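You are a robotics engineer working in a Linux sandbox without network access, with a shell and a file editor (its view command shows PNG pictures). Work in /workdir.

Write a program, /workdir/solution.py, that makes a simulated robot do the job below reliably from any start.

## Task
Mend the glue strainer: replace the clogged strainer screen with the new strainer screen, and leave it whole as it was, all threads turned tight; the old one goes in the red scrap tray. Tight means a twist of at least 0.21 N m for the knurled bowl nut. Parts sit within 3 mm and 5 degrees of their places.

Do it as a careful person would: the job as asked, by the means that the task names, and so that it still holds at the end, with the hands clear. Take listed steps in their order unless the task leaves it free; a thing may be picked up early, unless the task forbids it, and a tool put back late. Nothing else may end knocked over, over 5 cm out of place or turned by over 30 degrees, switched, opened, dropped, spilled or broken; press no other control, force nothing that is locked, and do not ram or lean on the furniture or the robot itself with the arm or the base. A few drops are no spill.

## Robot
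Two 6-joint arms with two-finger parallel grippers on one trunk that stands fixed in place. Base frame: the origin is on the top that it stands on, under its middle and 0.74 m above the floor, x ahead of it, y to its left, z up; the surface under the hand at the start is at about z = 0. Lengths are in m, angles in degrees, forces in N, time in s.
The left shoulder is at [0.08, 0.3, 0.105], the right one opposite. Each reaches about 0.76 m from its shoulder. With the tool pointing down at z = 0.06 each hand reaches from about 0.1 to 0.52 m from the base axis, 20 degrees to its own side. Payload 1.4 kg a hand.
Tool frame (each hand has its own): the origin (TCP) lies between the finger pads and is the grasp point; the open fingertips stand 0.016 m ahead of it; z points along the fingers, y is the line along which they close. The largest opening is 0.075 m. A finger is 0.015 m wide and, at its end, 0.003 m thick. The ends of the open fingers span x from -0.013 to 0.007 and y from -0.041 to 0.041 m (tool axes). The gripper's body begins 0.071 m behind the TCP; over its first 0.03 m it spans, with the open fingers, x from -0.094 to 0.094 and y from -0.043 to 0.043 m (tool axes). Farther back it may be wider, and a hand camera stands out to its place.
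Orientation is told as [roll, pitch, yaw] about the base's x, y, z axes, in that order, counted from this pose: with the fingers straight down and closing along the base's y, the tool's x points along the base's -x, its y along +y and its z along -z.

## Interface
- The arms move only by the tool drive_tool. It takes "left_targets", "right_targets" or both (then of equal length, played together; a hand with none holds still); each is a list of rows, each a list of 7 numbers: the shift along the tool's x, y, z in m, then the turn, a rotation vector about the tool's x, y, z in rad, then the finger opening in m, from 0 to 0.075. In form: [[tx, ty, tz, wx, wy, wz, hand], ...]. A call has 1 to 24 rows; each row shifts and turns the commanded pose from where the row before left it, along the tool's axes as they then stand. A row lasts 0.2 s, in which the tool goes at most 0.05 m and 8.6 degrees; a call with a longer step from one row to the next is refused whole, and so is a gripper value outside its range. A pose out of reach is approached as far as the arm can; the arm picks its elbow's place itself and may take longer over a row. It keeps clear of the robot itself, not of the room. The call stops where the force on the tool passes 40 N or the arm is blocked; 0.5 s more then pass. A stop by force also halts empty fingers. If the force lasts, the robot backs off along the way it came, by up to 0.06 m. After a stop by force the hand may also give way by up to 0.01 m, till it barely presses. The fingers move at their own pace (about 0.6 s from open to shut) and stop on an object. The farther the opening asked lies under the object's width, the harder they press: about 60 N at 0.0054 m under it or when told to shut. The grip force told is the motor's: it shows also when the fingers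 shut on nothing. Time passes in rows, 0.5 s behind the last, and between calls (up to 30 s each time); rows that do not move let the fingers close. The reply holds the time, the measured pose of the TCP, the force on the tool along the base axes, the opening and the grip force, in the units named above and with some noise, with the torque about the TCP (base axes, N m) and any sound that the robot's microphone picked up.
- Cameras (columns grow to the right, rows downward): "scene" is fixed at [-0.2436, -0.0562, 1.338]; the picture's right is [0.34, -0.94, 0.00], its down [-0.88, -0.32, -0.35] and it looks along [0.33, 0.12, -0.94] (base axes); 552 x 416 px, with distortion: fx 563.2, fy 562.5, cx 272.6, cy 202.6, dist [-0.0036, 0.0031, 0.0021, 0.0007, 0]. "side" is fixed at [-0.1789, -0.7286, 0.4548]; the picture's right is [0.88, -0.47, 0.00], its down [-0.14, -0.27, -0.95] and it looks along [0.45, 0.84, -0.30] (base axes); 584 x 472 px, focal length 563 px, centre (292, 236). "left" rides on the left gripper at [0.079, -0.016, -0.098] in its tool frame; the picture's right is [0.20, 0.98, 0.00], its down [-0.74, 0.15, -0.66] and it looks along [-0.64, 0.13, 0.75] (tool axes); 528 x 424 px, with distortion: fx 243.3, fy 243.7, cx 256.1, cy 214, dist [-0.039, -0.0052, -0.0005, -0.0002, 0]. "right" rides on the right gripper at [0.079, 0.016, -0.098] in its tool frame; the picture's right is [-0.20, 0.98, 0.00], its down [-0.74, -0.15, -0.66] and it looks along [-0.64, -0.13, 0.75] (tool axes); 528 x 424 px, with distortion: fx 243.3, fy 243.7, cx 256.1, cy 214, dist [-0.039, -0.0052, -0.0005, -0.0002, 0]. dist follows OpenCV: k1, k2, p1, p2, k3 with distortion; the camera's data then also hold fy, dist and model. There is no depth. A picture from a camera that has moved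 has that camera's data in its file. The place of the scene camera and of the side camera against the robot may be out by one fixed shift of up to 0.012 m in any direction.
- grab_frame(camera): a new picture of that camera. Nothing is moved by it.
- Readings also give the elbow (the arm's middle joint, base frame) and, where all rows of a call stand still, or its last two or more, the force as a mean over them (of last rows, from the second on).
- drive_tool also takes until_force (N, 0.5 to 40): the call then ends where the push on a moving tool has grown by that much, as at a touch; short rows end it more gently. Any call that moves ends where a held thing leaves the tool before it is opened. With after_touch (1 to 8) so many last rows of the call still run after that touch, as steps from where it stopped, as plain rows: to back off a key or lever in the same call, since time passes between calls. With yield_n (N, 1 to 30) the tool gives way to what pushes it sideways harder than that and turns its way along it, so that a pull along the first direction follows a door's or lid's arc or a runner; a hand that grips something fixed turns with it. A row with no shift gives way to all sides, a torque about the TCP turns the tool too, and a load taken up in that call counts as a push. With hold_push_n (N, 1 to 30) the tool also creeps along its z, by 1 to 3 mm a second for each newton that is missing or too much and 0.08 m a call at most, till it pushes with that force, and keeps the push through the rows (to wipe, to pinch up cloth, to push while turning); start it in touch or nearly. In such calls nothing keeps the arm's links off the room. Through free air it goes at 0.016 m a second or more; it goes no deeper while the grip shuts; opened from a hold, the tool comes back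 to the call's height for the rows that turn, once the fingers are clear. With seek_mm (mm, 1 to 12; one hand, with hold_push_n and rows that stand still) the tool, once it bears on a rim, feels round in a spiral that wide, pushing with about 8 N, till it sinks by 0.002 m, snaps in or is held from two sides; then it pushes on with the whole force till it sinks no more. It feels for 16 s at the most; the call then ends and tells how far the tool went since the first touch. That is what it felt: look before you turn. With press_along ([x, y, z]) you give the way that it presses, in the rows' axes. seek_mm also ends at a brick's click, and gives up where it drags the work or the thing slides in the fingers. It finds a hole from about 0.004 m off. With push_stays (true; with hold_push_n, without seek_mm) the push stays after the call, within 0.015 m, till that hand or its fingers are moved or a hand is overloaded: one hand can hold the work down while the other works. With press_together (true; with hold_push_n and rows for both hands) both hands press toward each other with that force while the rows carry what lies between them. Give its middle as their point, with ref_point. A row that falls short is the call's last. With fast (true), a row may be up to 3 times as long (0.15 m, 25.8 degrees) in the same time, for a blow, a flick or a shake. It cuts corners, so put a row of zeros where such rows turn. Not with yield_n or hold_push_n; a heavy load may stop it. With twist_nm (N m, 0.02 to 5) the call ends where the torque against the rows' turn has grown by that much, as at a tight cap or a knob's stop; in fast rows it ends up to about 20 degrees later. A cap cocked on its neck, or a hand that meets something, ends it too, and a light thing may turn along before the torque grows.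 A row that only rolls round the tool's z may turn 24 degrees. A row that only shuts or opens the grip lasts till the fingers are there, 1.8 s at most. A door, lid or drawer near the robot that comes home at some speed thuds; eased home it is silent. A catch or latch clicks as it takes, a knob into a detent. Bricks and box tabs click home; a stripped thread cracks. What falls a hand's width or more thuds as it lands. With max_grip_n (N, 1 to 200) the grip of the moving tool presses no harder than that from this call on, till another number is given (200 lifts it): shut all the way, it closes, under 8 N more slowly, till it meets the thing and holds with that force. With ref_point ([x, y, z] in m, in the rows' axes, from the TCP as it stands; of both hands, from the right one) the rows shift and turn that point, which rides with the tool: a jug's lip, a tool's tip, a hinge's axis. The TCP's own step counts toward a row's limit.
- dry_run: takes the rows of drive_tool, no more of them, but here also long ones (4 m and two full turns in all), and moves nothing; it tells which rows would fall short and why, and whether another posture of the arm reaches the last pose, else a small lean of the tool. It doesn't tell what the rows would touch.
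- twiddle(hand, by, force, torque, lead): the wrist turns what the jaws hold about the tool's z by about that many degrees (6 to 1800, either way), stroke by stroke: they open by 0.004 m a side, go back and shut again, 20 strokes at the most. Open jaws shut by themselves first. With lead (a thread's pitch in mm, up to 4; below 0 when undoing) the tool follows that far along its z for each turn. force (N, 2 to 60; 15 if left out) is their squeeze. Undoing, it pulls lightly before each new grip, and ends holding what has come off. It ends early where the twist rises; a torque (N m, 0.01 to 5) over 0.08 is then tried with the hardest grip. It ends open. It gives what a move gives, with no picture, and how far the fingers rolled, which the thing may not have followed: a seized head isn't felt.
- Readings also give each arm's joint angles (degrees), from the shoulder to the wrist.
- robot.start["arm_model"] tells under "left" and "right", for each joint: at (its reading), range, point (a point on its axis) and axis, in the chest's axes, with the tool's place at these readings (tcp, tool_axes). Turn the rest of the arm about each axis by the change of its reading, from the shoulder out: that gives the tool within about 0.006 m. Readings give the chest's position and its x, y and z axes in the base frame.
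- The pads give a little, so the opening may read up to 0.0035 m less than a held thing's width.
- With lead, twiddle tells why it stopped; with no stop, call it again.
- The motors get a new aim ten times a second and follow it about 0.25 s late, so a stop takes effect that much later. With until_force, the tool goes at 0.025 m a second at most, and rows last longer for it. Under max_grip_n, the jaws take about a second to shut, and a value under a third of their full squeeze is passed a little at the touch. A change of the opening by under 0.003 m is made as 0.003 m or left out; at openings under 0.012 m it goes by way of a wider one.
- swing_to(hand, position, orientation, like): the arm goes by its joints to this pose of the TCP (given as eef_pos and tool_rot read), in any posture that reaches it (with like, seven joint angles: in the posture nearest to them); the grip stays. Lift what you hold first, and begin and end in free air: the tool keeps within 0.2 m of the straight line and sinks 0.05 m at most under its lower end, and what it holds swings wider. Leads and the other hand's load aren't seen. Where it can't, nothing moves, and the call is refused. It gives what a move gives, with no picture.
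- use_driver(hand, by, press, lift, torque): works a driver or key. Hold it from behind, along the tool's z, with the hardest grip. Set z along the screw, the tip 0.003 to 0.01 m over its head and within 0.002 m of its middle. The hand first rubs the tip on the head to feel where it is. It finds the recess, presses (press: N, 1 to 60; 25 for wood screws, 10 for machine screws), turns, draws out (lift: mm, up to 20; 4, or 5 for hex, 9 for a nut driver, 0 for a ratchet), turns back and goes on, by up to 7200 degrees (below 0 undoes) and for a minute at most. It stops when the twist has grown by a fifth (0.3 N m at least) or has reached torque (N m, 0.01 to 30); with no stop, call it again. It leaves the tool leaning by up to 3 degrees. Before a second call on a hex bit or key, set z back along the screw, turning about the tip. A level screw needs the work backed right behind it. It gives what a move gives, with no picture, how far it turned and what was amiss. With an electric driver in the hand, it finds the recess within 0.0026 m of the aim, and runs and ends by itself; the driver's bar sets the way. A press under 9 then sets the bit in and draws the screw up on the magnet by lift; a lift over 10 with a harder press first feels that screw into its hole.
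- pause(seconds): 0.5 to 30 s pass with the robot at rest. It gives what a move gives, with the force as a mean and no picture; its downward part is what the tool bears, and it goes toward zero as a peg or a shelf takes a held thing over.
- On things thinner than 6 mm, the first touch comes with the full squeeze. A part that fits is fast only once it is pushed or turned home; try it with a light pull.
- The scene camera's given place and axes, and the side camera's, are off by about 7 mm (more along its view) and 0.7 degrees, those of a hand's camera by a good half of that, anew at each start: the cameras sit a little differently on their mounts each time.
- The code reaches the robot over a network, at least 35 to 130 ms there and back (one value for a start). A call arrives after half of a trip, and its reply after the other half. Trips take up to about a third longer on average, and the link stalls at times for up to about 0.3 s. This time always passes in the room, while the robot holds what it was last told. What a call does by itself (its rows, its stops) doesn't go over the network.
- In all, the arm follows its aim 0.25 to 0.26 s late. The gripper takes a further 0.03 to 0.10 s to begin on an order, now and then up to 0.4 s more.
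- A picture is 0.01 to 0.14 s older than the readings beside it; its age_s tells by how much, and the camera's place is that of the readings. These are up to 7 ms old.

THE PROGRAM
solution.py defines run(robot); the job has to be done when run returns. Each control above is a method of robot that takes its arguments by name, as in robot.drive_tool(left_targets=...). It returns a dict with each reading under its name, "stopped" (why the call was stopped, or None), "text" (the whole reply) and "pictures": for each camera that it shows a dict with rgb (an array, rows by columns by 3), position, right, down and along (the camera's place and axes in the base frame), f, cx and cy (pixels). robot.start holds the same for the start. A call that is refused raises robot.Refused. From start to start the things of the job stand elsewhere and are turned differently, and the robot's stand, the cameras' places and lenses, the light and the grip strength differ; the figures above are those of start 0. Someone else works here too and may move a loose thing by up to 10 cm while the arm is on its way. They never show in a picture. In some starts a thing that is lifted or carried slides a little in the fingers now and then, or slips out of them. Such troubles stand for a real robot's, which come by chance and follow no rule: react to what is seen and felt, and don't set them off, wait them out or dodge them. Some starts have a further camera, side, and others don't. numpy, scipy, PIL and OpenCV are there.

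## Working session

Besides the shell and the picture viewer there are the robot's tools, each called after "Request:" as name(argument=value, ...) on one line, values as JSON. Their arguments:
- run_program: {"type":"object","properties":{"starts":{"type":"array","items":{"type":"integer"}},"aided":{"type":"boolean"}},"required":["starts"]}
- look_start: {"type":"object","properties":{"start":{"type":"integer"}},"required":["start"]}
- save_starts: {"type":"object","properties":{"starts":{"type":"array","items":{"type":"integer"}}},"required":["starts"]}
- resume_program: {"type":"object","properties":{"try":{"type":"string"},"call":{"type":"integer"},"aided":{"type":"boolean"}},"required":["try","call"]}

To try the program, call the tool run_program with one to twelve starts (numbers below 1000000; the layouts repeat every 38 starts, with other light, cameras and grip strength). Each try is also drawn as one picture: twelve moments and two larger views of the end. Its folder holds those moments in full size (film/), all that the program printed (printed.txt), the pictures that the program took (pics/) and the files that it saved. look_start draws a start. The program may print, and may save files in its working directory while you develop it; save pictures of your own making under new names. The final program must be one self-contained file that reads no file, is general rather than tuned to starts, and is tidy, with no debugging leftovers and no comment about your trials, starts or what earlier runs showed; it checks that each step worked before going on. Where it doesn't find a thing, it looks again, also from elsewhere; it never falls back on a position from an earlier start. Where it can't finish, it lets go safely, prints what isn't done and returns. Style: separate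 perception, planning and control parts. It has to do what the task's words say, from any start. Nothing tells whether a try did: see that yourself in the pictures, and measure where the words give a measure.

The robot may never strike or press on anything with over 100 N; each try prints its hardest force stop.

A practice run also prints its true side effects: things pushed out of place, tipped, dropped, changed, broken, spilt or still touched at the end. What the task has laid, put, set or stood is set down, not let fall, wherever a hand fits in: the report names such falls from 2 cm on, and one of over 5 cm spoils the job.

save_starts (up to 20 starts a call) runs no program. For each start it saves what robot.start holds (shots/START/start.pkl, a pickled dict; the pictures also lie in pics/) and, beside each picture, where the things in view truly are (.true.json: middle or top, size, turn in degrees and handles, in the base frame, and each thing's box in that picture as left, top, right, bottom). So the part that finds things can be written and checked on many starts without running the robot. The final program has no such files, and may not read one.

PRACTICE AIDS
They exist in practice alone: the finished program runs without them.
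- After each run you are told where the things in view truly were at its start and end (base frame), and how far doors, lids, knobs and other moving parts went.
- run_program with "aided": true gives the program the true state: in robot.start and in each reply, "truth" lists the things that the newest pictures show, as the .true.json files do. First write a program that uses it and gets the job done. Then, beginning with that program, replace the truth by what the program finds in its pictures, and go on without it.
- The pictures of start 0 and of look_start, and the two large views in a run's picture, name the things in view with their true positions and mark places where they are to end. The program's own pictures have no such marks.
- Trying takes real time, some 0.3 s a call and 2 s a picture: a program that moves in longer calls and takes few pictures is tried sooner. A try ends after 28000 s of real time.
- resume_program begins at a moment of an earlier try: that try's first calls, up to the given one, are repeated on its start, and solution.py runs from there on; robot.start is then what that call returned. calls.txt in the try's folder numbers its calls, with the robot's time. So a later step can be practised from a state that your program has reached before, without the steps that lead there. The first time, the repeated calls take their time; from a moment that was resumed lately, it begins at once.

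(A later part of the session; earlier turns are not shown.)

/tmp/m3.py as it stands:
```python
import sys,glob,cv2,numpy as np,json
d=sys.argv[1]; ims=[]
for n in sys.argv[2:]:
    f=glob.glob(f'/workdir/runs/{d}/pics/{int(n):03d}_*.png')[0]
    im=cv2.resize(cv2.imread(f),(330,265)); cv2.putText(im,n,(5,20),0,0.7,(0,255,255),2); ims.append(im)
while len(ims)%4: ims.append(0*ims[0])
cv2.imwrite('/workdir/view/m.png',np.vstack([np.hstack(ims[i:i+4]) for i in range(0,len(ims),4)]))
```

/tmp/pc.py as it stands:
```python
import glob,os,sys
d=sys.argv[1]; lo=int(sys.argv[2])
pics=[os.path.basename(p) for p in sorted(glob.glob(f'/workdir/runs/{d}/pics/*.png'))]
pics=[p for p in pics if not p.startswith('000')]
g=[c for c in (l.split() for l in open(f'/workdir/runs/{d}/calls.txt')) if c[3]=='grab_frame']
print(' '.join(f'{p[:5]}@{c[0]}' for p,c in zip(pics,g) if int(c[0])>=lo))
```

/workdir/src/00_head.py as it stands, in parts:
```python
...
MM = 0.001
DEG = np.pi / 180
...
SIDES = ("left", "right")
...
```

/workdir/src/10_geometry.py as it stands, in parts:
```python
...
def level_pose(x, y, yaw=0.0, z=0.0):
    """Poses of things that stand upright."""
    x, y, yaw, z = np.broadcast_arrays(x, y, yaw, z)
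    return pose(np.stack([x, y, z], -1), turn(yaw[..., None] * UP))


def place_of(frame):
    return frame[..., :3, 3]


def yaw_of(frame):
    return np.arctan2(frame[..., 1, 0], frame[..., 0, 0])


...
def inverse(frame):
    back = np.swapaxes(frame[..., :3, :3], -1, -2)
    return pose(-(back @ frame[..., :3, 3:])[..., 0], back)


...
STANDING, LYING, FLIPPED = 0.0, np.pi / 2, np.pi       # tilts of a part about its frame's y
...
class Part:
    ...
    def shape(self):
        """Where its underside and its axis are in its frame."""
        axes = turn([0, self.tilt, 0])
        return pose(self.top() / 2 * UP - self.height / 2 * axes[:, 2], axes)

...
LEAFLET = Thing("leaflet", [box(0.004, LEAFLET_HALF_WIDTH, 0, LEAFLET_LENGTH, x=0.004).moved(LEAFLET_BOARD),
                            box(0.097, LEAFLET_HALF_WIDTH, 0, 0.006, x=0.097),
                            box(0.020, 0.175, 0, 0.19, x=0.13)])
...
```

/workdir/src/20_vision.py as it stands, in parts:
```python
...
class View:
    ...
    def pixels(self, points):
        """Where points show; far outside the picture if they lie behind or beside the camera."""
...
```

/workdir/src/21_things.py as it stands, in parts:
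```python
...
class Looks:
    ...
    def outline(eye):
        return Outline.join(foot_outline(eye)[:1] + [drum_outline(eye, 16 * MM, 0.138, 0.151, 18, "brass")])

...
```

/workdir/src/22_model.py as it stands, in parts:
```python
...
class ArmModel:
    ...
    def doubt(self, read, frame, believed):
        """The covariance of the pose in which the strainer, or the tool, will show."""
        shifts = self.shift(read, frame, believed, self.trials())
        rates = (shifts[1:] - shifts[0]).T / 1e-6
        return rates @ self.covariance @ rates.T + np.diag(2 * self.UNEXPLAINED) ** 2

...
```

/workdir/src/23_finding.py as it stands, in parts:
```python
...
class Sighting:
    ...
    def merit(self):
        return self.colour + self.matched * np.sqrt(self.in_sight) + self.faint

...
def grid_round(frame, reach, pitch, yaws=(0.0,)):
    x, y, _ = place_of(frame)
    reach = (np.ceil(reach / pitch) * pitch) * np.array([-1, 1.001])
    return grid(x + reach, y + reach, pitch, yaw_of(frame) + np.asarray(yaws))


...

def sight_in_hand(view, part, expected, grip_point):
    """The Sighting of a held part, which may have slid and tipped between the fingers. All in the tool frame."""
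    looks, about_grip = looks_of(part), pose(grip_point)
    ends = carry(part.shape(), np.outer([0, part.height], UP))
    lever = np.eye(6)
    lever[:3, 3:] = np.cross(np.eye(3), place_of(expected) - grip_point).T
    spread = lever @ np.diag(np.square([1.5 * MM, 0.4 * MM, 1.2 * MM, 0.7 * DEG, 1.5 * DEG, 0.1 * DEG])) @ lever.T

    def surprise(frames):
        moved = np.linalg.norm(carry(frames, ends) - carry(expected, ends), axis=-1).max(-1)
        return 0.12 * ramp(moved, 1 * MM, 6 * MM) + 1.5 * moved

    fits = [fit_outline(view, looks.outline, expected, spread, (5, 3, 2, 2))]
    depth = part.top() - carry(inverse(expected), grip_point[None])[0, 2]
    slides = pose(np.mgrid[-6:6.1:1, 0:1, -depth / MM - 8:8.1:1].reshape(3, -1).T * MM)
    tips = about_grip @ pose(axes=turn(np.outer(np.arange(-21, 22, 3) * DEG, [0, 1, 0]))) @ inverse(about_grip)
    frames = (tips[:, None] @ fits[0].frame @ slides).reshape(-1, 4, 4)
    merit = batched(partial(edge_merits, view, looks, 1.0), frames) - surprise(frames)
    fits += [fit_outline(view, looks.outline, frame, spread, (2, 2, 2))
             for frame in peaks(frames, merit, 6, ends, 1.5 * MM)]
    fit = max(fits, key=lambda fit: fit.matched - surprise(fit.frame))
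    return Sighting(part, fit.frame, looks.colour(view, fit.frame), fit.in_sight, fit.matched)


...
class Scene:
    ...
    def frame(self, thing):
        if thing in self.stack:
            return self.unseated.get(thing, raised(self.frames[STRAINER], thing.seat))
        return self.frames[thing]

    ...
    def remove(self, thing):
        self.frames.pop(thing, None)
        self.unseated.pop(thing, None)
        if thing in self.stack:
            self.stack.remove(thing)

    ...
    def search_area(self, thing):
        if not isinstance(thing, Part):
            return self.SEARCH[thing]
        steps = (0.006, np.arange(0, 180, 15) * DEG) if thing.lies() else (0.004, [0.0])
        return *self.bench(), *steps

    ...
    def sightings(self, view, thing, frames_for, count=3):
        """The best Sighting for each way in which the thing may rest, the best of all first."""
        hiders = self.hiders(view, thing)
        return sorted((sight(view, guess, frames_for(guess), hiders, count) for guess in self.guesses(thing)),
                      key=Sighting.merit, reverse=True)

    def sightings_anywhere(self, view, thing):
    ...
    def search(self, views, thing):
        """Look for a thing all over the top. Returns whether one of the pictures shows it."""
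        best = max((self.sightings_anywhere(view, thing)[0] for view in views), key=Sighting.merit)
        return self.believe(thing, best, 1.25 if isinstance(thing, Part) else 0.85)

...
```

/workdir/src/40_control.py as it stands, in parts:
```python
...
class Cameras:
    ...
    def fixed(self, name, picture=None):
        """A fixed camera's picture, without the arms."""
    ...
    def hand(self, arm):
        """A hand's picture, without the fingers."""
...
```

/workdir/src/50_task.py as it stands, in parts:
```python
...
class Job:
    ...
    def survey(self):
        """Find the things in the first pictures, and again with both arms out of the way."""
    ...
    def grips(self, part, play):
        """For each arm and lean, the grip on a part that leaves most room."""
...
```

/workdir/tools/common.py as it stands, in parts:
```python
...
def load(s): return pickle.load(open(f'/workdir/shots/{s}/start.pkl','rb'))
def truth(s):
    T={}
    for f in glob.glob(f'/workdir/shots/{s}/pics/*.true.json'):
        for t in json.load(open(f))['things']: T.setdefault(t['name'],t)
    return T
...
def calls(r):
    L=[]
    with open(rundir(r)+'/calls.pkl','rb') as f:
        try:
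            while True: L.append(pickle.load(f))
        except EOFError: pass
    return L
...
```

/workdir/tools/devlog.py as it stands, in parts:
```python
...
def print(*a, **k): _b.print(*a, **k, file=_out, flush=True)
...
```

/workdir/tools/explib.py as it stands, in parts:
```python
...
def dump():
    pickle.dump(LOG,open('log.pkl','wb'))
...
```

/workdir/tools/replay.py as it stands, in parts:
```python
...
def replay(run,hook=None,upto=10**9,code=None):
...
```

```bash
cd /workdir && grep "NOTE.*found bowl" runs/*/out.txt | sed 's/runs.//; s/.out.txt//; s/NOTE what found bowl//' | cut -c1-140; cat tools/cen.py | head -30 | cut -c1-200; cat tools/replay.py | cut -c1-200 | head -20; ls /tmp/bowl_0*.pkl /tmp/census*; df -h /tmp | tail -1
```

```text
018_start13:256 461.7  58  tilt 0.0 at [189.  309.1  -0.6] yaw -1 true [184. 312.  41.] y-5 t0
018_start16:418 1424.0 682  tilt 90.0 at [ 531.4 -758.6    2.9] yaw 32 true [166. 146. 105.] y-90 t19
018_start9:441 906.6 225  tilt 0.0 at [171.1 -49.    5.8] yaw 0 true [177. -43.  45.] y-118 t0
020_start9:275 530.4  69  tilt 0.0 at [ 54.5 613.8   1.1] yaw -4 true [ 63. 621.  41.] y8 t0
023_start77:188 365.0  36  tilt 0.0 at [176.9 147.   48.4] yaw 0 true [173. 149.  89.] y-90 t6
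023_start78:290 551.3  81  tilt 90.0 at [196.4 430.2  -0.3] yaw 135 true [201. 431.  28.] y48 t90
023_start81:185 362.7  39  tilt 0.0 at [165.  106.4  67.4] yaw 1 true [170. 100. 108.] y-91 t11
023_start82:142 284.8  17  tilt 0.0 at [169.5 -49.9  42. ] yaw 0 true [171. -50.  83.] y-91 t0
023_start85:325 627.7 101  tilt -90.0 at [107.8 477.1   0.3] yaw 76 true [116. 476.  28.] y-15 t90
023_start85:355 678.9 108  tilt -90.0 at [113.  638.5  -4. ] yaw 1 true [124. 633.  28.] y-90 t90
023_start88:175 347.2  36  tilt 0.0 at [169.   56.8  67.6] yaw 0 true [170.  50. 108.] y-92 t11
025_start100:215 449.2  76  tilt 0.0 at [169.6  99.6  42. ] yaw -0 true None
025_start89:218 452.9 100  tilt -90.0 at [316.1 457.4  -0.3] yaw 88 true [313. 458.  28.] y178 t90
025_start91:216 458.9 101  tilt 180.0 at [210.4 330.9  -0.2] yaw -0 true None
025_start91:401 755.2 147  tilt 180.0 at [233.6 499.4  -4. ] yaw 48 true [232. 501.  41.] y-150 t180
025_start91:427 797.8 153  tilt 90.0 at [287.6 535.5  -1.5] yaw -35 true [283. 538.  28.] y-124 t90
025_start91:452 835.9 160  tilt 90.0 at [218.3 527.9  -1.4] yaw -26 true [214. 530.  28.] y-115 t90
025_start91:477 874.8 167  tilt 90.0 at [218.8 527.7  -1.6] yaw -26 true [215. 530.  28.] y-115 t90
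025_start91:503 918.8 175  tilt -90.0 at [219.1 527.6  -0.3] yaw -26 true [215. 529.  28.] y64 t90
025_start93:171 339.6  39  tilt 0.0 at [164.   44.3  66. ] yaw -2 true [174.  54. 105.] y-87 t19
025_start93:209 424.2  74  tilt 90.0 at [347.2 -11.4   0.7] yaw 73 true None
025_start93:367 677.9 122  tilt -90.0 at [324.5 355.8  -1.1] yaw -68 true None
025_start94:171 375.3  54  tilt -90.0 at [254.3 506.1   0.6] yaw 109 true [257. 506.  28.] y-161 t90
025_start94:375 727.1 116  tilt -90.0 at [172.4  -3.1  -0.2] yaw 11 true [174.  -3.  28.] y101 t90
025_start94:399 767.4 124  tilt -90.0 at [244.1  15.3  -1. ] yaw 23 true [246.  15.  28.] y113 t90
025_start94:454 879.6 161  tilt 90.0 at [304.7  69.7  -0.6] yaw 103 true [306.  66.  28.] y13 t90
025_start94:484 932.4 169  tilt -90.0 at [114.1 668.7  -4. ] yaw 161 true [119. 669.  28.] y71 t90
025_start94:540 1049.1 208  tilt -90.0 at [174.7 -45.    0.6] yaw 169 true [173. -47.  28.] y78 t90
025_start94:571 1105.1 215  tilt 90.0 at [111.8 667.6  -4. ] yaw 1 true [117. 669.  28.] y91 t90
025_start94:598 1152.7 222  tilt 90.0 at [110.8 665.4  -4. ] yaw 161 true [116. 664.  28.] y-109 t90
025_start94:625 1200.2 230  tilt 90.0 at [113.8 664.3  -4. ] yaw 1 true [118. 665.  28.] y91 t90
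025_start94:652 1251.4 237  tilt -90.0 at [219.9  -7.6   0.4] yaw -162 true [219.  -9.  28.] y108 t90
025_start94:679 1298.3 244  tilt 90.0 at [112.4 669.1  -4. ] yaw 161 true [117. 669.  28.] y-109 t90
025_start94:705 1344.3 252  tilt -90.0 at [142.   -4.   -0.6] yaw 26 true [142.  -5.  28.] y-64 t90
025_start94:732 1392.7 259  tilt 90.0 at [115.5 672.4  -4. ] yaw 161 true [120. 672.  28.] y-109 t90
025_start94:759 1440.8 268  tilt 90.0 at [113.7 666.9  -3.3] yaw 1 true [119. 666.  28.] y91 t90
025_start94:785 1486.9 276  tilt 90.0 at [235.9 -11.8  -0.5] yaw 20 true [236. -13.  28.] y110 t90
025_start94:832 1559.0 284  tilt 90.0 at [232.1 -14.6   0.8] yaw -21 true [234. -14.  28.] y70 t90
025_start94:862 1615.6 290  tilt 90.0 at [112.9 667.7  -4. ] yaw 1 true [119. 669.  28.] y91 t90
025_start94:888 1653.8 295  tilt -90.0 at [114.  676.9  -4. ] yaw -178 true [119. 677.  28.] y91 t90
025_start94:914 1698.9 302  tilt 90.0 at [232.8  -0.4  -2.7] yaw 20 true [233.  -3.  28.] y110 t90
025_start94:940 1745.2 309  tilt -90.0 at [236.2  -7.7  -0.6] yaw 21 true [236.  -9.  28.] y-70 t90
025_start94:966 1792.0 318  tilt 0.0 at [114.6 654.7  -4. ] yaw 81 true [118. 656.  41.] y130 t0
025_start97:322 612.0 118  tilt -90.0 at [150.3 513.   -0.8] yaw 1 true [150. 515.  28.] y-89 t90
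025_start98:180 346.5  37  tilt 0.0 at [114.1  92.3  65.7] yaw -1 true [123. 104. 106.] y-90 t18
025_start98:206 377.9  39  tilt 0.0 at [127.8 100.4  66. ] yaw -0 true [114.  99. 106.] y-95 t18
025_start98:246 463.6  74  tilt -90.0 at [203.1  62.2  -0.1] yaw 75 true None
025_start98:386 678.3 103  tilt 90.0 at [230.2 507.7  -2. ] yaw 150 true None
025_start99:163 386.0  70  tilt -90.0 at [168.3 263.2   2. ] yaw 35 true [170. 263.  28.] y124 t90
026_start101:218 469.8 106  tilt 90.0 at [147.  359.5   2.5] yaw 57 true [148. 369.  28.] y-32 t90
026_start101:393 738.6 148  tilt 90.0 at [220.8 536.8  -0.4] yaw 157 true [218. 546.  27.] y67 t90
026_start103:167 323.5  33  tilt 0.0 at [167.1 -57.2  67.4] yaw 0 true None
026_start103:193 353.9  34  tilt 0.0 at [167.8 -42.1  67.6] yaw 1 true None
026_start106:190 377.4  48  tilt 0.0 at [177.1 151.8  48.4] yaw 0 true [173. 151.  89.] y-92 t6
026_start107:304 598.6 116  tilt 90.0 at [225.7 433.7   0.5] yaw 145 true [230. 434.  28.] y-126 t90
026_start107:346 695.7 150  tilt 90.0 at [235.5 428.   -0.8] yaw 144 true [239. 426.  28.] y-126 t90
026_start108:203 394.9  64  tilt 0.0 at [160.6  99.8  65.7] yaw 0 true None
026_start110:150 331.6  50  tilt 90.0 at [ 528.  -597.5    0.6] yaw 121 true [ 536. -593.   28.] y-149 t90
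026_start110:318 567.1  78  tilt -90.0 at [ 296.1 -575.    -3.2] yaw 30 true [ 304. -571.   28.] y-59 t90
026_start110:356 653.2 112  tilt 90.0 at [ 350.3 -379.6    1.5] yaw 81 true [ 355. -376.   28.] y-8 t90
026_start110:386 706.1 120  tilt -90.0 at [ 320.9 -567.1   -3.2] yaw 33 true [ 325. -565.   28.] y124 t90
026_start110:441 818.0 162  tilt 0.0 at [ 407.3 -451.5   -1.2] yaw -0 true [ 413. -447.   41.] y-153 t0
026_start111:532 1279.9 470  tilt 90.0 at [469.7 392.8   6.4] yaw 38 true [463. 399.  28.] y-50 t90
026_start111:561 1333.0 479  tilt 90.0 at [125.7 585.7   5.5] yaw -5 true [113. 582.  28.] y-94 t90
026_start111:585 1368.7 486  tilt 90.0 at [126.1 586.    5.5] yaw -5 true [114. 582.  28.] y-94 t90
026_start111:609 1404.9 494  tilt 90.0 at [125.9 600.7   3.7] yaw -4 true [115. 600.  28.] y-94 t90
026_start111:634 1446.5 500  tilt -90.0 at [139.3 582.    3.2] yaw -8 true [128. 582.  28.] y83 t90
026_start114:181 369.1  51  tilt 0.0 at [160.6 149.2  65.7] yaw -0 true [175. 150. 106.] y-91 t18
026_start114:331 816.0 279  tilt 0.0 at [161.7 154.5  65.7] yaw 2 true [175. 148. 106.] y-97 t18
import sys; sys.path.insert(0,'/workdir/tools')
from common import *
import types
m=types.ModuleType('sol'); sys.modules['sol']=m; g=m.__dict__
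for f in sorted(glob.glob('/workdir/src/*.py')): exec(compile(open(f).read(),f,'exec'),g)
g['LOG']=lambda *a,**k: None
globals().update({k:v for k,v in g.items() if not k.startswith('__')})
np.set_printoptions(precision=1,suppress=True,linewidth=200)
def build(e):
    v=View(e['pic']); v.frame=e['frame']; v.open=np.unpackbits(e['open'])[:v.open.size].reshape(v.open.shape); v.height_doubt=e['doubt']; v.robot=[Solid(*s) for s in e['robot']]
    sc=Scene(); parts={p.name:p for p in sc.stack+[sc.new_screen]}; things={t.name:t for t in (STRAINER,TRAY,LEAFLET,sc.new_screen)}
    sc.stack=[parts[n] for n in e['stack']]; sc.frames={things[n]:f for n,f in e['frames'].items()}; part=parts[e['name']]; sc.frames.pop(part,None); sc.doubt(part)
    return v,sc,part
"""Offline replay of a logged run with the solution it ran with (or the current src); collects hook data."""
import sys,os; sys.path.insert(0,'/workdir/tools')
from common import *
class Done(BaseException): pass
class Robot:
    class Refused(Exception): pass
    def __init__(s,L,upto): s.L=L; s.start=L[0][2]; s.n=0; s.upto=upto
    def __getattr__(s,name):
        def call(**kw):
            s.n+=1
            if s.n>=len(s.L) or s.n>s.upto: raise Done()
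            e=s.L[s.n]; assert e[0]==name,(s.n,e[0],name)
            if isinstance(e[2],str): raise s.Refused(e[2])
            return e[2]
        return call
def replay(run,hook=None,upto=10**9,code=None):
    d=rundir(run); L=calls(run); os.makedirs('/tmp/rp',exist_ok=True); os.chdir('/tmp/rp')
    import re
    text=re.sub(r'^REPLAY=.*\n','',open(code or d+'/solution.py').read(),flags=re.M)
    g={'__name__':'sol'}; import types; m=types.ModuleType('sol'); sys.modules['sol']=m; g=m.__dict__
/tmp/bowl_018_start0.pkl
/tmp/bowl_018_start11.pkl
/tmp/bowl_018_start13.pkl
/tmp/bowl_018_start15.pkl
/tmp/bowl_018_start17.pkl
/tmp/bowl_018_start18.pkl
/tmp/bowl_018_start19.pkl
/tmp/bowl_018_start21.pkl
/tmp/bowl_018_start22.pkl
/tmp/bowl_020_start16.pkl
/tmp/bowl_020_start23.pkl
/tmp/bowl_020_start27.pkl
/tmp/bowl_020_start29.pkl
/tmp/bowl_020_start31.pkl
/tmp/bowl_020_start32.pkl
/tmp/bowl_020_start33.pkl
/tmp/bowl_020_start34.pkl
/tmp/bowl_020_start35.pkl
/tmp/bowl_020_start36.pkl
/tmp/bowl_020_start37.pkl
/tmp/bowl_020_start9.pkl
/tmp/census_019.pkl
/dev/vda        252G   20G   62G  25% /
```

```bash
cd /workdir && sed -n 20,40p tools/replay.py | cut -c1-200; python - <<'E'
import sys; sys.path.insert(0,'tools')
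from common import *
L=calls('026_start101')
for e in L[200:230]:
    for t in (e[2].get('truth',[]) if isinstance(e[2],dict) else []):
        if 'strainer bowl' in t['name']: last=t
print(last)
E
```

```text
    g={'__name__':'sol'}; import types; m=types.ModuleType('sol'); sys.modules['sol']=m; g=m.__dict__
    exec(compile(text,'solution.py','exec'),g)
    if hook: g['_HOOK'][0]=lambda tag,k: hook(g,g['_R'][0].n,tag,k)
    try: g['run'](Robot(L,upto))
    except Done: pass
    os.chdir('/workdir'); return g
{'name': 'clear strainer bowl', 'centre': [0.148, 0.369, 0.028], 'size': [0.054, 0.054, 0.082], 'yaw': -32.0, 'tilt': 90, 'foot_top_z': [-0.009, 0.065]}
```

```bash
cd /workdir && cat > tools/collect_ends.py <<'E'
"""Replays a run and keeps every hand picture in which the bowl or the nut is sighted on the top or in the hand."""
import sys; sys.path.insert(0,'/workdir/tools')
from replay import *
run=sys.argv[1]; out=[]; state={}
def hook(g,n,tag,k):
    if not state:
        state['on']=1
        def keep(kind,view,s):
            if s.frame is not None and s.thing.name in('bowl','nut') and (view.height_doubt or kind=='hand') and s.matched>0.3:
                r=g['_R'][0]; t=r.truth.get(g['_NAMES'][s.thing.name])
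                out.append(dict(run=run,n=r.n,kind=kind,name=s.thing.name,tilt=s.thing.tilt,frame=s.frame,merit=s.merit(),matched=s.matched,view=view.frame.copy(),
                    open=np.packbits(view.open),true=t and (t['centre'],t['yaw'],t['tilt'])))
            return s
        sight,held=g['sight'],g['sight_in_hand']
        g['sight']=lambda view,*a,**kw: keep('top',view,sight(view,*a,**kw))
        g['sight_in_hand']=lambda view,*a,**kw: keep('hand',view,held(view,*a,**kw))
os.makedirs('/tmp/ends',exist_ok=True)
try: replay(run,hook)
finally: pickle.dump(out,open(f'/tmp/ends/{run}.pkl','wb')); print(run,len(out))
E
sed -i "s#os.makedirs('/tmp/rp',exist_ok=True); os.chdir('/tmp/rp')#os.makedirs('/tmp/rp/'+run,exist_ok=True); os.chdir('/tmp/rp/'+run)#" tools/replay.py
export OMP_NUM_THREADS=1 OPENBLAS_NUM_THREADS=1; nohup sh -c 'printf "%s\n" 023_start78 023_start85 025_start89 025_start91 025_start93 025_start97 025_start98 025_start99 026_start101 026_start107 026_start110 025_start94 026_start111 | xargs -P2 -n1 python tools/collect_ends.py' > /tmp/collect.log 2>&1 &
sleep 1; python - <<'E'
import cv2,glob,numpy as np
ims=[]
for n,(x,y) in {286:(150,90),289:None or (0,0),291:(0,0),293:(185,122),295:(0,0),298:(0,0),303:(245,165),322:(262,95)}.items():
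    im=cv2.imread(glob.glob(f'/workdir/runs/035_start151/pics/{n}_*.png')[0])
    ims.append(cv2.putText(im[10:230,100:430].copy(),str(n),(5,20),0,0.7,(0,255,255),2))
cv2.imwrite('/workdir/view/m.png',np.vstack([np.hstack(ims[:4]),np.hstack(ims[4:])]))
E
```

```text
(no output)
```

View /workdir/view/m.png

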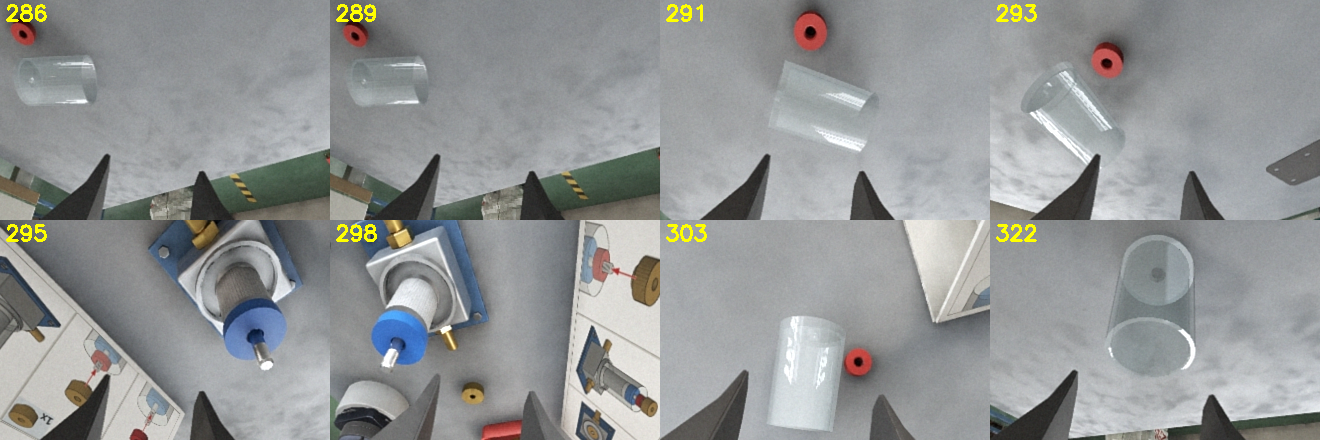

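```bash
cd /workdir && cat > tools/redo.py <<'E'
"""Views of an unlogged try, with the calibration of a logged try of the same start."""
from cen import *
import cen
def job_for(run):
    L=calls(run)
    class R:
        class Refused(Exception): pass
        start=L[0][2]; n=0; pic=None
        def __getattr__(s,name):
            def call(**kw):
                if s.pic: return {'pictures':{kw['camera']:s.pic}}
                s.n+=1; assert L[s.n][0]==name; return L[s.n][2]
            return call
    job=Job(R()); job.survey(); return job
def view_of(job,run,n,opening=0.075):
    f=glob.glob(f'/workdir/runs/{run}/pics/{n:03d}_*.png')[0]; p=json.load(open(f[:-3]+'json')); p['rgb']=cv2.imread(f)[:,:,::-1]
    cam=f[:-4].split('_')[-1]; job.robot.pic=p
    if cam not in SIDES: return job.cameras.fixed(cam)
    arm=[a for a in job.arms if a.side==cam][0]; arm.reading=dict(arm.reading); arm.reading[cam+'_opening']=opening
    return job.cameras.hand(arm)
def draw(v,outline,im=None,col=(255,255,0)):
    im=np.ascontiguousarray(v.rgb.astype(np.uint8)) if im is None else im
    for (x,y),w in zip(v.pixels(outline.points),outline.weight[:,0]):
        if w>0 and 0<=x<im.shape[1]-1 and 0<=y<im.shape[0]-1: im[int(round(y)),int(round(x))]=col
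    return im
E
cat > /tmp/q1.py <<'E'
import sys; sys.path.insert(0,'/workdir/tools')
from redo import *
job=job_for('036_start151'); sc=job.scene; bowl=sc.stack[2]; sc.stack=sc.stack[:2]; sc.doubt(bowl)
for n in (268,270,286,289,291,293,303,305,318,322,324):
    v=view_of(job,'035_start151',n)
    S=sc.sightings_anywhere(v,bowl)
    print(n,[(round(s.thing.tilt/DEG),None if s.frame is None else (place_of(s.frame)[:2]*1e3).round().tolist()+[round(yaw_of(s.frame)/DEG)],round(float(s.merit()),2),round(float(s.matched),2)) for s in S[:2]])
E
OMP_NUM_THREADS=1 python /tmp/q1.py; cat /tmp/collect.log
```

```text
268 [(0, [249.0, 489.0, 0], 1.5, 0.66), (180, [249.0, 488.0, 0], 1.3, 0.53)]
270 [(0, [249.0, 489.0, 0], 1.56, 0.71), (180, [248.0, 489.0, 0], 1.27, 0.54)]
286 [(-90, [326.0, 438.0, 148], 1.66, 0.79), (90, [327.0, 438.0, 148], 1.51, 0.68)]
289 [(-90, [326.0, 438.0, 149], 1.6, 0.74), (90, [326.0, 438.0, 148], 1.45, 0.63)]
291 [(90, [326.0, 436.0, 147], 1.49, 0.73), (-90, [326.0, 437.0, 148], 1.29, 0.57)]
293 [(90, [323.0, 437.0, 148], 1.37, 0.65), (-90, [202.0, 603.0, 15], 1.32, 0.65)]
303 [(-90, [325.0, 436.0, 149], 1.54, 0.68), (90, [325.0, 436.0, 148], 1.4, 0.55)]
305 [(-90, [325.0, 435.0, 148], 1.56, 0.69), (90, [326.0, 435.0, 148], 1.31, 0.51)]
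318 [(90, [266.0, 567.0, 159], 1.48, 0.65), (180, [251.0, 488.0, 0], 1.37, 0.87)]
322 [(180, [255.0, 494.0, 0], 1.65, 0.6), (0, [251.0, 492.0, 0], 1.52, 0.55)]
324 [(180, [251.0, 490.0, 0], 1.62, 0.67), (0, [251.0, 491.0, 0], 1.43, 0.52)]
CRASH are
    for _ in range(tries):
                ^^^^^^^^^^
  File "solution.py", line 2549, in call
    raise
    
  File "/workdir/tools/replay.py", line 12, in call
    e=s.L[s.n]; assert e[0]==name,(s.n,e[0],name)
                       ^^^^^^^^^^
AssertionError: (118, 'drive_tool', 'grab_frame')

| troubles 0
023_start78 3
CRASH ne 1935, in look
    def search(self, thing, groups):
               ^^^^^^^^^^^^^^^^^^^^^
  File "solution.py", line 1745, in hand
    def twist(self, angle):
               ^^^^^^^^^^^^
  File "solution.py", line 1739, in bare
    for _ in range(tries):
                ^^^^^^^^^^
KeyError: 'left'

| troubles 0
023_start85 12
CRASH ^^^^^^^^^^^^^^
  File "solution.py", line 2560, in call
    if arm.load is not None:
             ^^^^^^^^^^^^^^^
  File "/workdir/tools/replay.py", line 12, in call
    e=s.L[s.n]; assert e[0]==name,(s.n,e[0],name)
                       ^^^^^^^^^^
AssertionError: (120, 'grab_frame', 'drive_tool')

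| troubles 0
025_start91 1
CRASH ^^^^^^^^^^^^^^^
  File "solution.py", line 2560, in call
    if arm.load is not None:
             ^^^^^^^^^^^^^^^
  File "/workdir/tools/replay.py", line 12, in call
    e=s.L[s.n]; assert e[0]==name,(s.n,e[0],name)
                       ^^^^^^^^^^
AssertionError: (96, 'drive_tool', 'grab_frame')

| troubles 0
025_start93 1
CRASH ^^^^^^^^^^^^^^
  File "solution.py", line 2560, in call
    if arm.load is not None:
             ^^^^^^^^^^^^^^^
  File "/workdir/tools/replay.py", line 12, in call
    e=s.L[s.n]; assert e[0]==name,(s.n,e[0],name)
                       ^^^^^^^^^^
AssertionError: (111, 'drive_tool', 'grab_frame')

| troubles 0
025_start97 1
CRASH ^^^^^^^^^^^^^^
  File "solution.py", line 2560, in call
    if arm.load is not None:
             ^^^^^^^^^^^^^^^
  File "/workdir/tools/replay.py", line 12, in call
    e=s.L[s.n]; assert e[0]==name,(s.n,e[0],name)
                       ^^^^^^^^^^
AssertionError: (205, 'grab_frame', 'drive_tool')

| troubles 2
025_start89 20
CRASH ^^^^^^^^^^^^^^
  File "solution.py", line 2560, in call
    if arm.load is not None:
             ^^^^^^^^^^^^^^^
  File "/workdir/tools/replay.py", line 12, in call
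    e=s.L[s.n]; assert e[0]==name,(s.n,e[0],name)
                       ^^^^^^^^^^
AssertionError: (137, 'grab_frame', 'drive_tool')

| troubles 0
025_start98 3
```

```bash
cd /workdir && pkill -f collect_ends; pkill xargs; rm tools/collect_ends.py; for f in $(grep -L INJECTED runs/0[12]*/out.txt runs/03*/out.txt); do grep -H -E "left the tool|slipped out" $f | grep -E "TROUBLE|Stopped" | cut -c1-110 ; done | sed 's/runs.//; s/.out.txt//' | head -30; python - <<'E'
import glob,os
for d in sorted(glob.glob('/workdir/runs/0[23][29345]_*')):
    if os.path.basename(d)[:3] not in('022','029','033','034','035'): continue
    P=[os.path.basename(p) for p in sorted(glob.glob(d+'/pics/*.png'))]
    sc=[p for p in P if 'scene' in p]; sd=[p for p in P if 'side' in p]
    if len(sc)>13 or len(sd)>2: print(os.path.basename(d),len(sc),len(sd),len(P),end=' | ')
E
cat tools/x_drop.py
```

```text
013_start20:325 537.6  28 TROUBLE what the right arm was held up: stopped in row 5 (right hand): 
018_start16:142 289.2  15 TROUBLE what the left arm was held up: stopped in row 15 (left hand): t
018_start23:161 321.0  18 TROUBLE what the left arm was held up: stopped in row 11 (left hand): t
018_start23:821 1203.8 186 TROUBLE what the left arm was held up: stopped in row 7 (left hand): t
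018_start23:981 1434.0 239 TROUBLE what the left arm was held up: stopped in row 6 (left hand): t
019_start5: 88 219.2  12 TROUBLE what the left arm was held up: stopped in row 2 (left hand): the
020_start9:245 447.1  30 TROUBLE what the left arm was held up: stopped in row 7 (left hand): the
021_start5:275 495.8  47 TROUBLE what the left arm was held up: stopped in row 6 (left hand): the
021_start5:316 583.9  82 TROUBLE what the left arm was held up: stopped in row 3 (left hand): the
023_start78:234 424.8  36 TROUBLE what the left arm was held up: stopped in row 7 (left hand): th
022_start38 16 2 108 | 022_start39 14 2 90 | 022_start49 14 2 87 | 022_start56 14 2 90 | 022_start68 15 2 96 | 029_start116 14 2 87 | 029_start117 18 3 125 | 029_start118 13 5 207 | 029_start119 21 5 149 | 029_start123 18 4 118 | 029_start127 14 2 102 | 033_start160 14 2 91 | 034_start131 14 2 87 | 034_start133 15 2 103 | 034_start136 14 2 97 | 035_start142 25 4 137 | 035_start144 15 3 98 | 035_start146 15 3 111 | 035_start151 13 3 101 | 
# ---- dev: let parts go on purpose, to see how they come to rest
import zlib as _z
_rng = np.random.default_rng(_z.crc32(repr(_time.time()).encode()))
_D = {'left': None, 'chance': 1.0, 'count': 0, 'most': 99}
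_send = Arm.send
def _dropping(self, aims, **options):
    job = _D.get('job')
    if self.load is None or self.load in job.scene.stack or options or job.scene.knows(self.load):
        if self.load is None: _D['left'] = None
        return _send(self, aims, **options)
    if _D['left'] is None:
        _D['left'] = (_rng.uniform(0.03, 0.12) if _rng.random() < 0.6 else _rng.uniform(0.12, 0.3)) if _rng.random() < _D['chance'] and _D['count'] < _D['most'] else 1e9
    aims = np.array(aims); path = np.cumsum(np.linalg.norm(np.diff(np.vstack([place_of(self.aim)[None], place_of(aims)]), axis=0), axis=1))
    if path[-1] < _D['left']:
        _D['left'] -= path[-1]; return _send(self, aims, **options)
    i = int(np.argmax(path >= _D['left'])); _D['left'] = 1e9; _D['count'] += 1
    rows, ends = zip(*self.rows_to(aims[:i + 3])); rows = [list(r) for r in rows]
    for r in rows[max(len(rows) - 3, 0):]: r[6] = round(min(2 * self.load.radius + 0.008, 0.075), 4)
    for k in range(0, len(rows), 24): self.take_reading(self.robot.drive_tool(**{f"{self.side}_targets": rows[k:k + 24]}))
    self.aim = self.chain.forward(self.read); self.lead = np.zeros(6)
    _send(self, [self.aim] * 3)
    return 'INJECTED: the held thing left the tool'
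Arm.send = _dropping
_init = Job.__init__
def _init2(self, robot): _init(self, robot); _D['job'] = self
Job.__init__ = _init2
```

```bash
cd /workdir && grep -h -E "too early|no level|does not go|did not enter" runs/0[12]*/out.txt runs/03*/out.txt | sed 's/^.*what//' | sort | uniq -c; grep -l "too early" runs/*/out.txt | tr '\n' ' '; python /tmp/pc.py 035_start142 85 | cut -c1-330; grep -n "def hand_spheres" -A22 src/10_geometry.py
```

```text
     23  did not enter
      4  the bowl does not go down to its seat
      1  the bowl does not go onto the stud
      1  the collar does not go onto the stud
116_l@91 119_l@93 122_s@96 123_s@97 128_r@101 130_r@103 132_r@105 134_r@107 135_r@108 138_r@110 140_r@112 142_r@114 144_r@116 146_r@118 148_r@120 151_r@122 153_r@124 155_r@126 159_l@129 161_l@131 162_s@132 165_l@135 167_l@137 172_l@142 174_l@144 180_l@149 181_s@150 184_l@153 186_l@155 191_l@160 194_l@162 199_l@167 200_s@168 203_
296:def hand_spheres(side, opening):
297-    """Rows of (x, y, z, radius) in the tool frame that cover the gripper and its camera."""
298-    spheres = []
299-    for z, back, radius in [(14, -5, 2), (8, -8, 2.5), (0, -15, 3), (-10, -24, 4), (-22, -35, 6),
300-                            (-36, -50, 9), (-52, -80, 12)]:
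301-        front = 8 - radius
302-        for x in np.linspace(back, front, int((front - back) / (2 * radius + 6)) + 2):
303-            spheres += [(x, s * (opening / MM / 2 + radius), z, radius) for s in (-1, 1)]
304-    spheres += [(x, y, -90, 21) for x in (-74, -44, -13) for y in (-26, 0, 26)]
305-    spheres += [(-44, 0, z, 35) for z in (-125, -160, -195)] + [(-80, 0, -122, 22)]
306-    spheres += [(x, 0, -133 + x / 5, 9) for x in (0, 16, 32, 48, 64)]
307-    spheres += [(84, -16 if side == "left" else 16, -109, 19)]
308-    return np.array(spheres) * MM
309-
310-
311-def part_spheres(part, in_hand):
312-    """Rows of (x, y, z, radius) in the tool frame that cover a held part."""
313-    size = min(part.height / 2, part.radius / 2)
314-    heights = np.linspace(size, part.height - size, int(part.height / size / 2))
315-    centres = [((part.radius - size) * np.cos(a), (part.radius - size) * np.sin(a), z)
316-               for a in np.arange(8) * np.pi / 4 for z in heights]
317-    return np.c_[carry(in_hand @ part.shape(), np.array(centres)), np.full(len(centres), size)]
318-
```

```bash
cd /workdir && cat > /tmp/q2.py <<'E'
import sys; sys.path.insert(0,'/workdir/tools')
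from redo import *
job=job_for('036_start142'); sc=job.scene; nut=sc.stack.pop(); sc.doubt(nut); sc.remove(sc.new_screen)
print('leaflet',place_of(sc.frames[LEAFLET])*1e3,yaw_of(sc.frames[LEAFLET])/DEG)
for n in (151,153,155):
    v=view_of(job,'035_start142',n)
    S=sc.sightings(v,nut,lambda g:grid_round(level_pose(0.375,-0.043),0.03,0.003,sc.search_area(g)[3]))
    print(n,[(round(s.thing.tilt/DEG),None if s.frame is None else (place_of(s.frame)[:2]*1e3).round().tolist()+[round(yaw_of(s.frame)/DEG)],round(float(s.merit()),2)) for s in S[:2]])
nut.tilt=LYING; sc.frames[nut]=level_pose(0.375,-0.043,29*DEG); print('local',place_of(inverse(sc.frames[LEAFLET])@sc.frames[nut])*1e3)
for yaw in (29,119):
    sc.frames[nut]=level_pose(0.375,-0.043,yaw*DEG); print(yaw,max(g.room for g in job.grips(nut,4*MM))*1e3)
E
OMP_NUM_THREADS=1 python /tmp/q2.py; python /tmp/m3.py 035_start142 148 151 153 155
```

```text
leaflet [384.9 -52.6  -0.2] 5.525870916432778
151 [(-90, [368.0, -46.0, 29], 2.01), (0, [368.0, -46.0, 0], 1.57)]
153 [(-90, [372.0, -42.0, 28], 1.78), (90, [367.0, -45.0, 28], 1.38)]
155 [(-90, [371.0, -45.0, 29], 1.7), (90, [367.0, -48.0, 28], 1.27)]
local [-8.9 10.5  0.2]
29 0.1368889766630273
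119 -4.587522905135736
```

View /workdir/view/m.png

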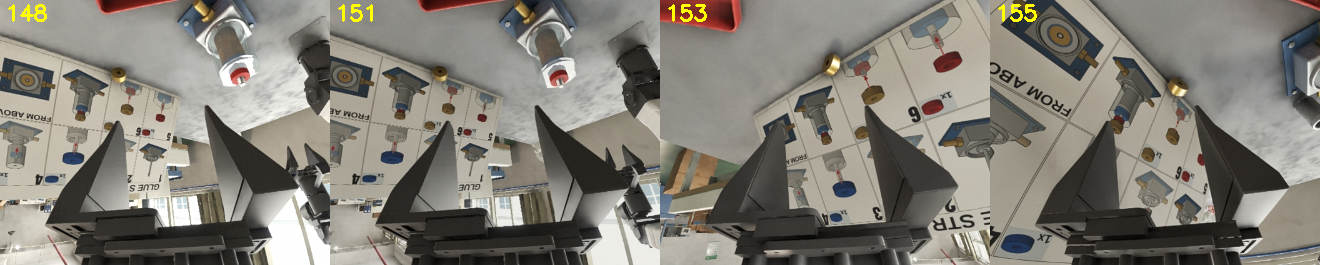

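```bash
cd /workdir && cat tools/ed.py; grep -n "class Solid" -A32 src/10_geometry.py; python - <<'E'
import glob,re,collections,numpy as np
D=collections.defaultdict(list)
for f in glob.glob('/workdir/runs/0[23]*/out.txt'):
    for l in open(f):
        m=re.search(r' held (.*?) step .* match ([\d.]+)',l)
        if m: D[m[1]].append(float(m[2]))
for k,v in D.items(): print(k,len(v),np.percentile(v,[0,0.5,2,10,50]).round(2))
E
```

```text
import glob
def sub(n,a,b):
    f=glob.glob('/workdir/src/'+n+'*')[0]; s=open(f).read(); assert s.count(a)==1,(f,a[:80],s.count(a)); open(f,'w').write(s.replace(a,b))
def between(n,a,b,new):
    """Replace from the start of a up to the start of b."""
    f=glob.glob('/workdir/src/'+n+'*')[0]; s=open(f).read(); assert s.count(a)==1,(f,a[:80],s.count(a))
    i=s.index(a); j=len(s) if b is None else s.index(b,i+1); open(f,'w').write(s[:i]+new+s[j:])
88:class Solid:
89-    """A box, or a cylinder along its z, grown all round by `pad`."""
90-    frame: np.ndarray
91-    half: tuple
92-    round: bool = False
93-    pad: float = 0.0
94-
95-    def moved(self, frame):
96-        return Solid(frame @ self.frame, self.half, self.round, self.pad)
97-
98-    def distance(self, points):
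99-        local = np.abs((points - place_of(self.frame)) @ self.frame[:3, :3])
100-        if self.round:
101-            local = np.stack([np.hypot(local[..., 0], local[..., 1]), local[..., 2]], -1)
102-        beyond = local - (self.half[1:] if self.round else self.half)
103-        outside = np.sqrt((np.maximum(beyond, 0) ** 2).sum(-1))
104-        return outside + np.minimum(beyond.max(-1), 0) - self.pad
105-
106-    def corners(self):
107-        """Points whose convex hull is about the solid."""
108-        x, y, z = np.add(self.half, self.pad)
109-        if self.round:
110-            rim = [(x * np.cos(a), x * np.sin(a)) for a in np.arange(24) * np.pi / 12]
111-        else:
112-            rim = [(x, y), (-x, y), (-x, -y), (x, -y)]
113-        return carry(self.frame, np.array([(*xy, h) for xy in rim for h in (-z, z)]))
114-
115-
116-def box(half_x, half_y, bottom, top, x=0.0, y=0.0):
117-    return Solid(pose((x, y, (bottom + top) / 2)), (half_x, half_y, (top - bottom) / 2))
118-
119-
120-def drum(radius, bottom, top, x=0.0, y=0.0):
nut 307 [0.5  0.53 0.65 0.81 0.98]
collar 344 [0.66 0.7  0.75 0.82 0.93]
bowl 507 [0.46 0.51 0.54 0.6  0.71]
retainer 354 [0.73 0.8  0.85 0.89 0.97]
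clogged screen 126 [0.54 0.55 0.56 0.68 0.79]
new screen 321 [0.67 0.71 0.72 0.77 0.87]
```

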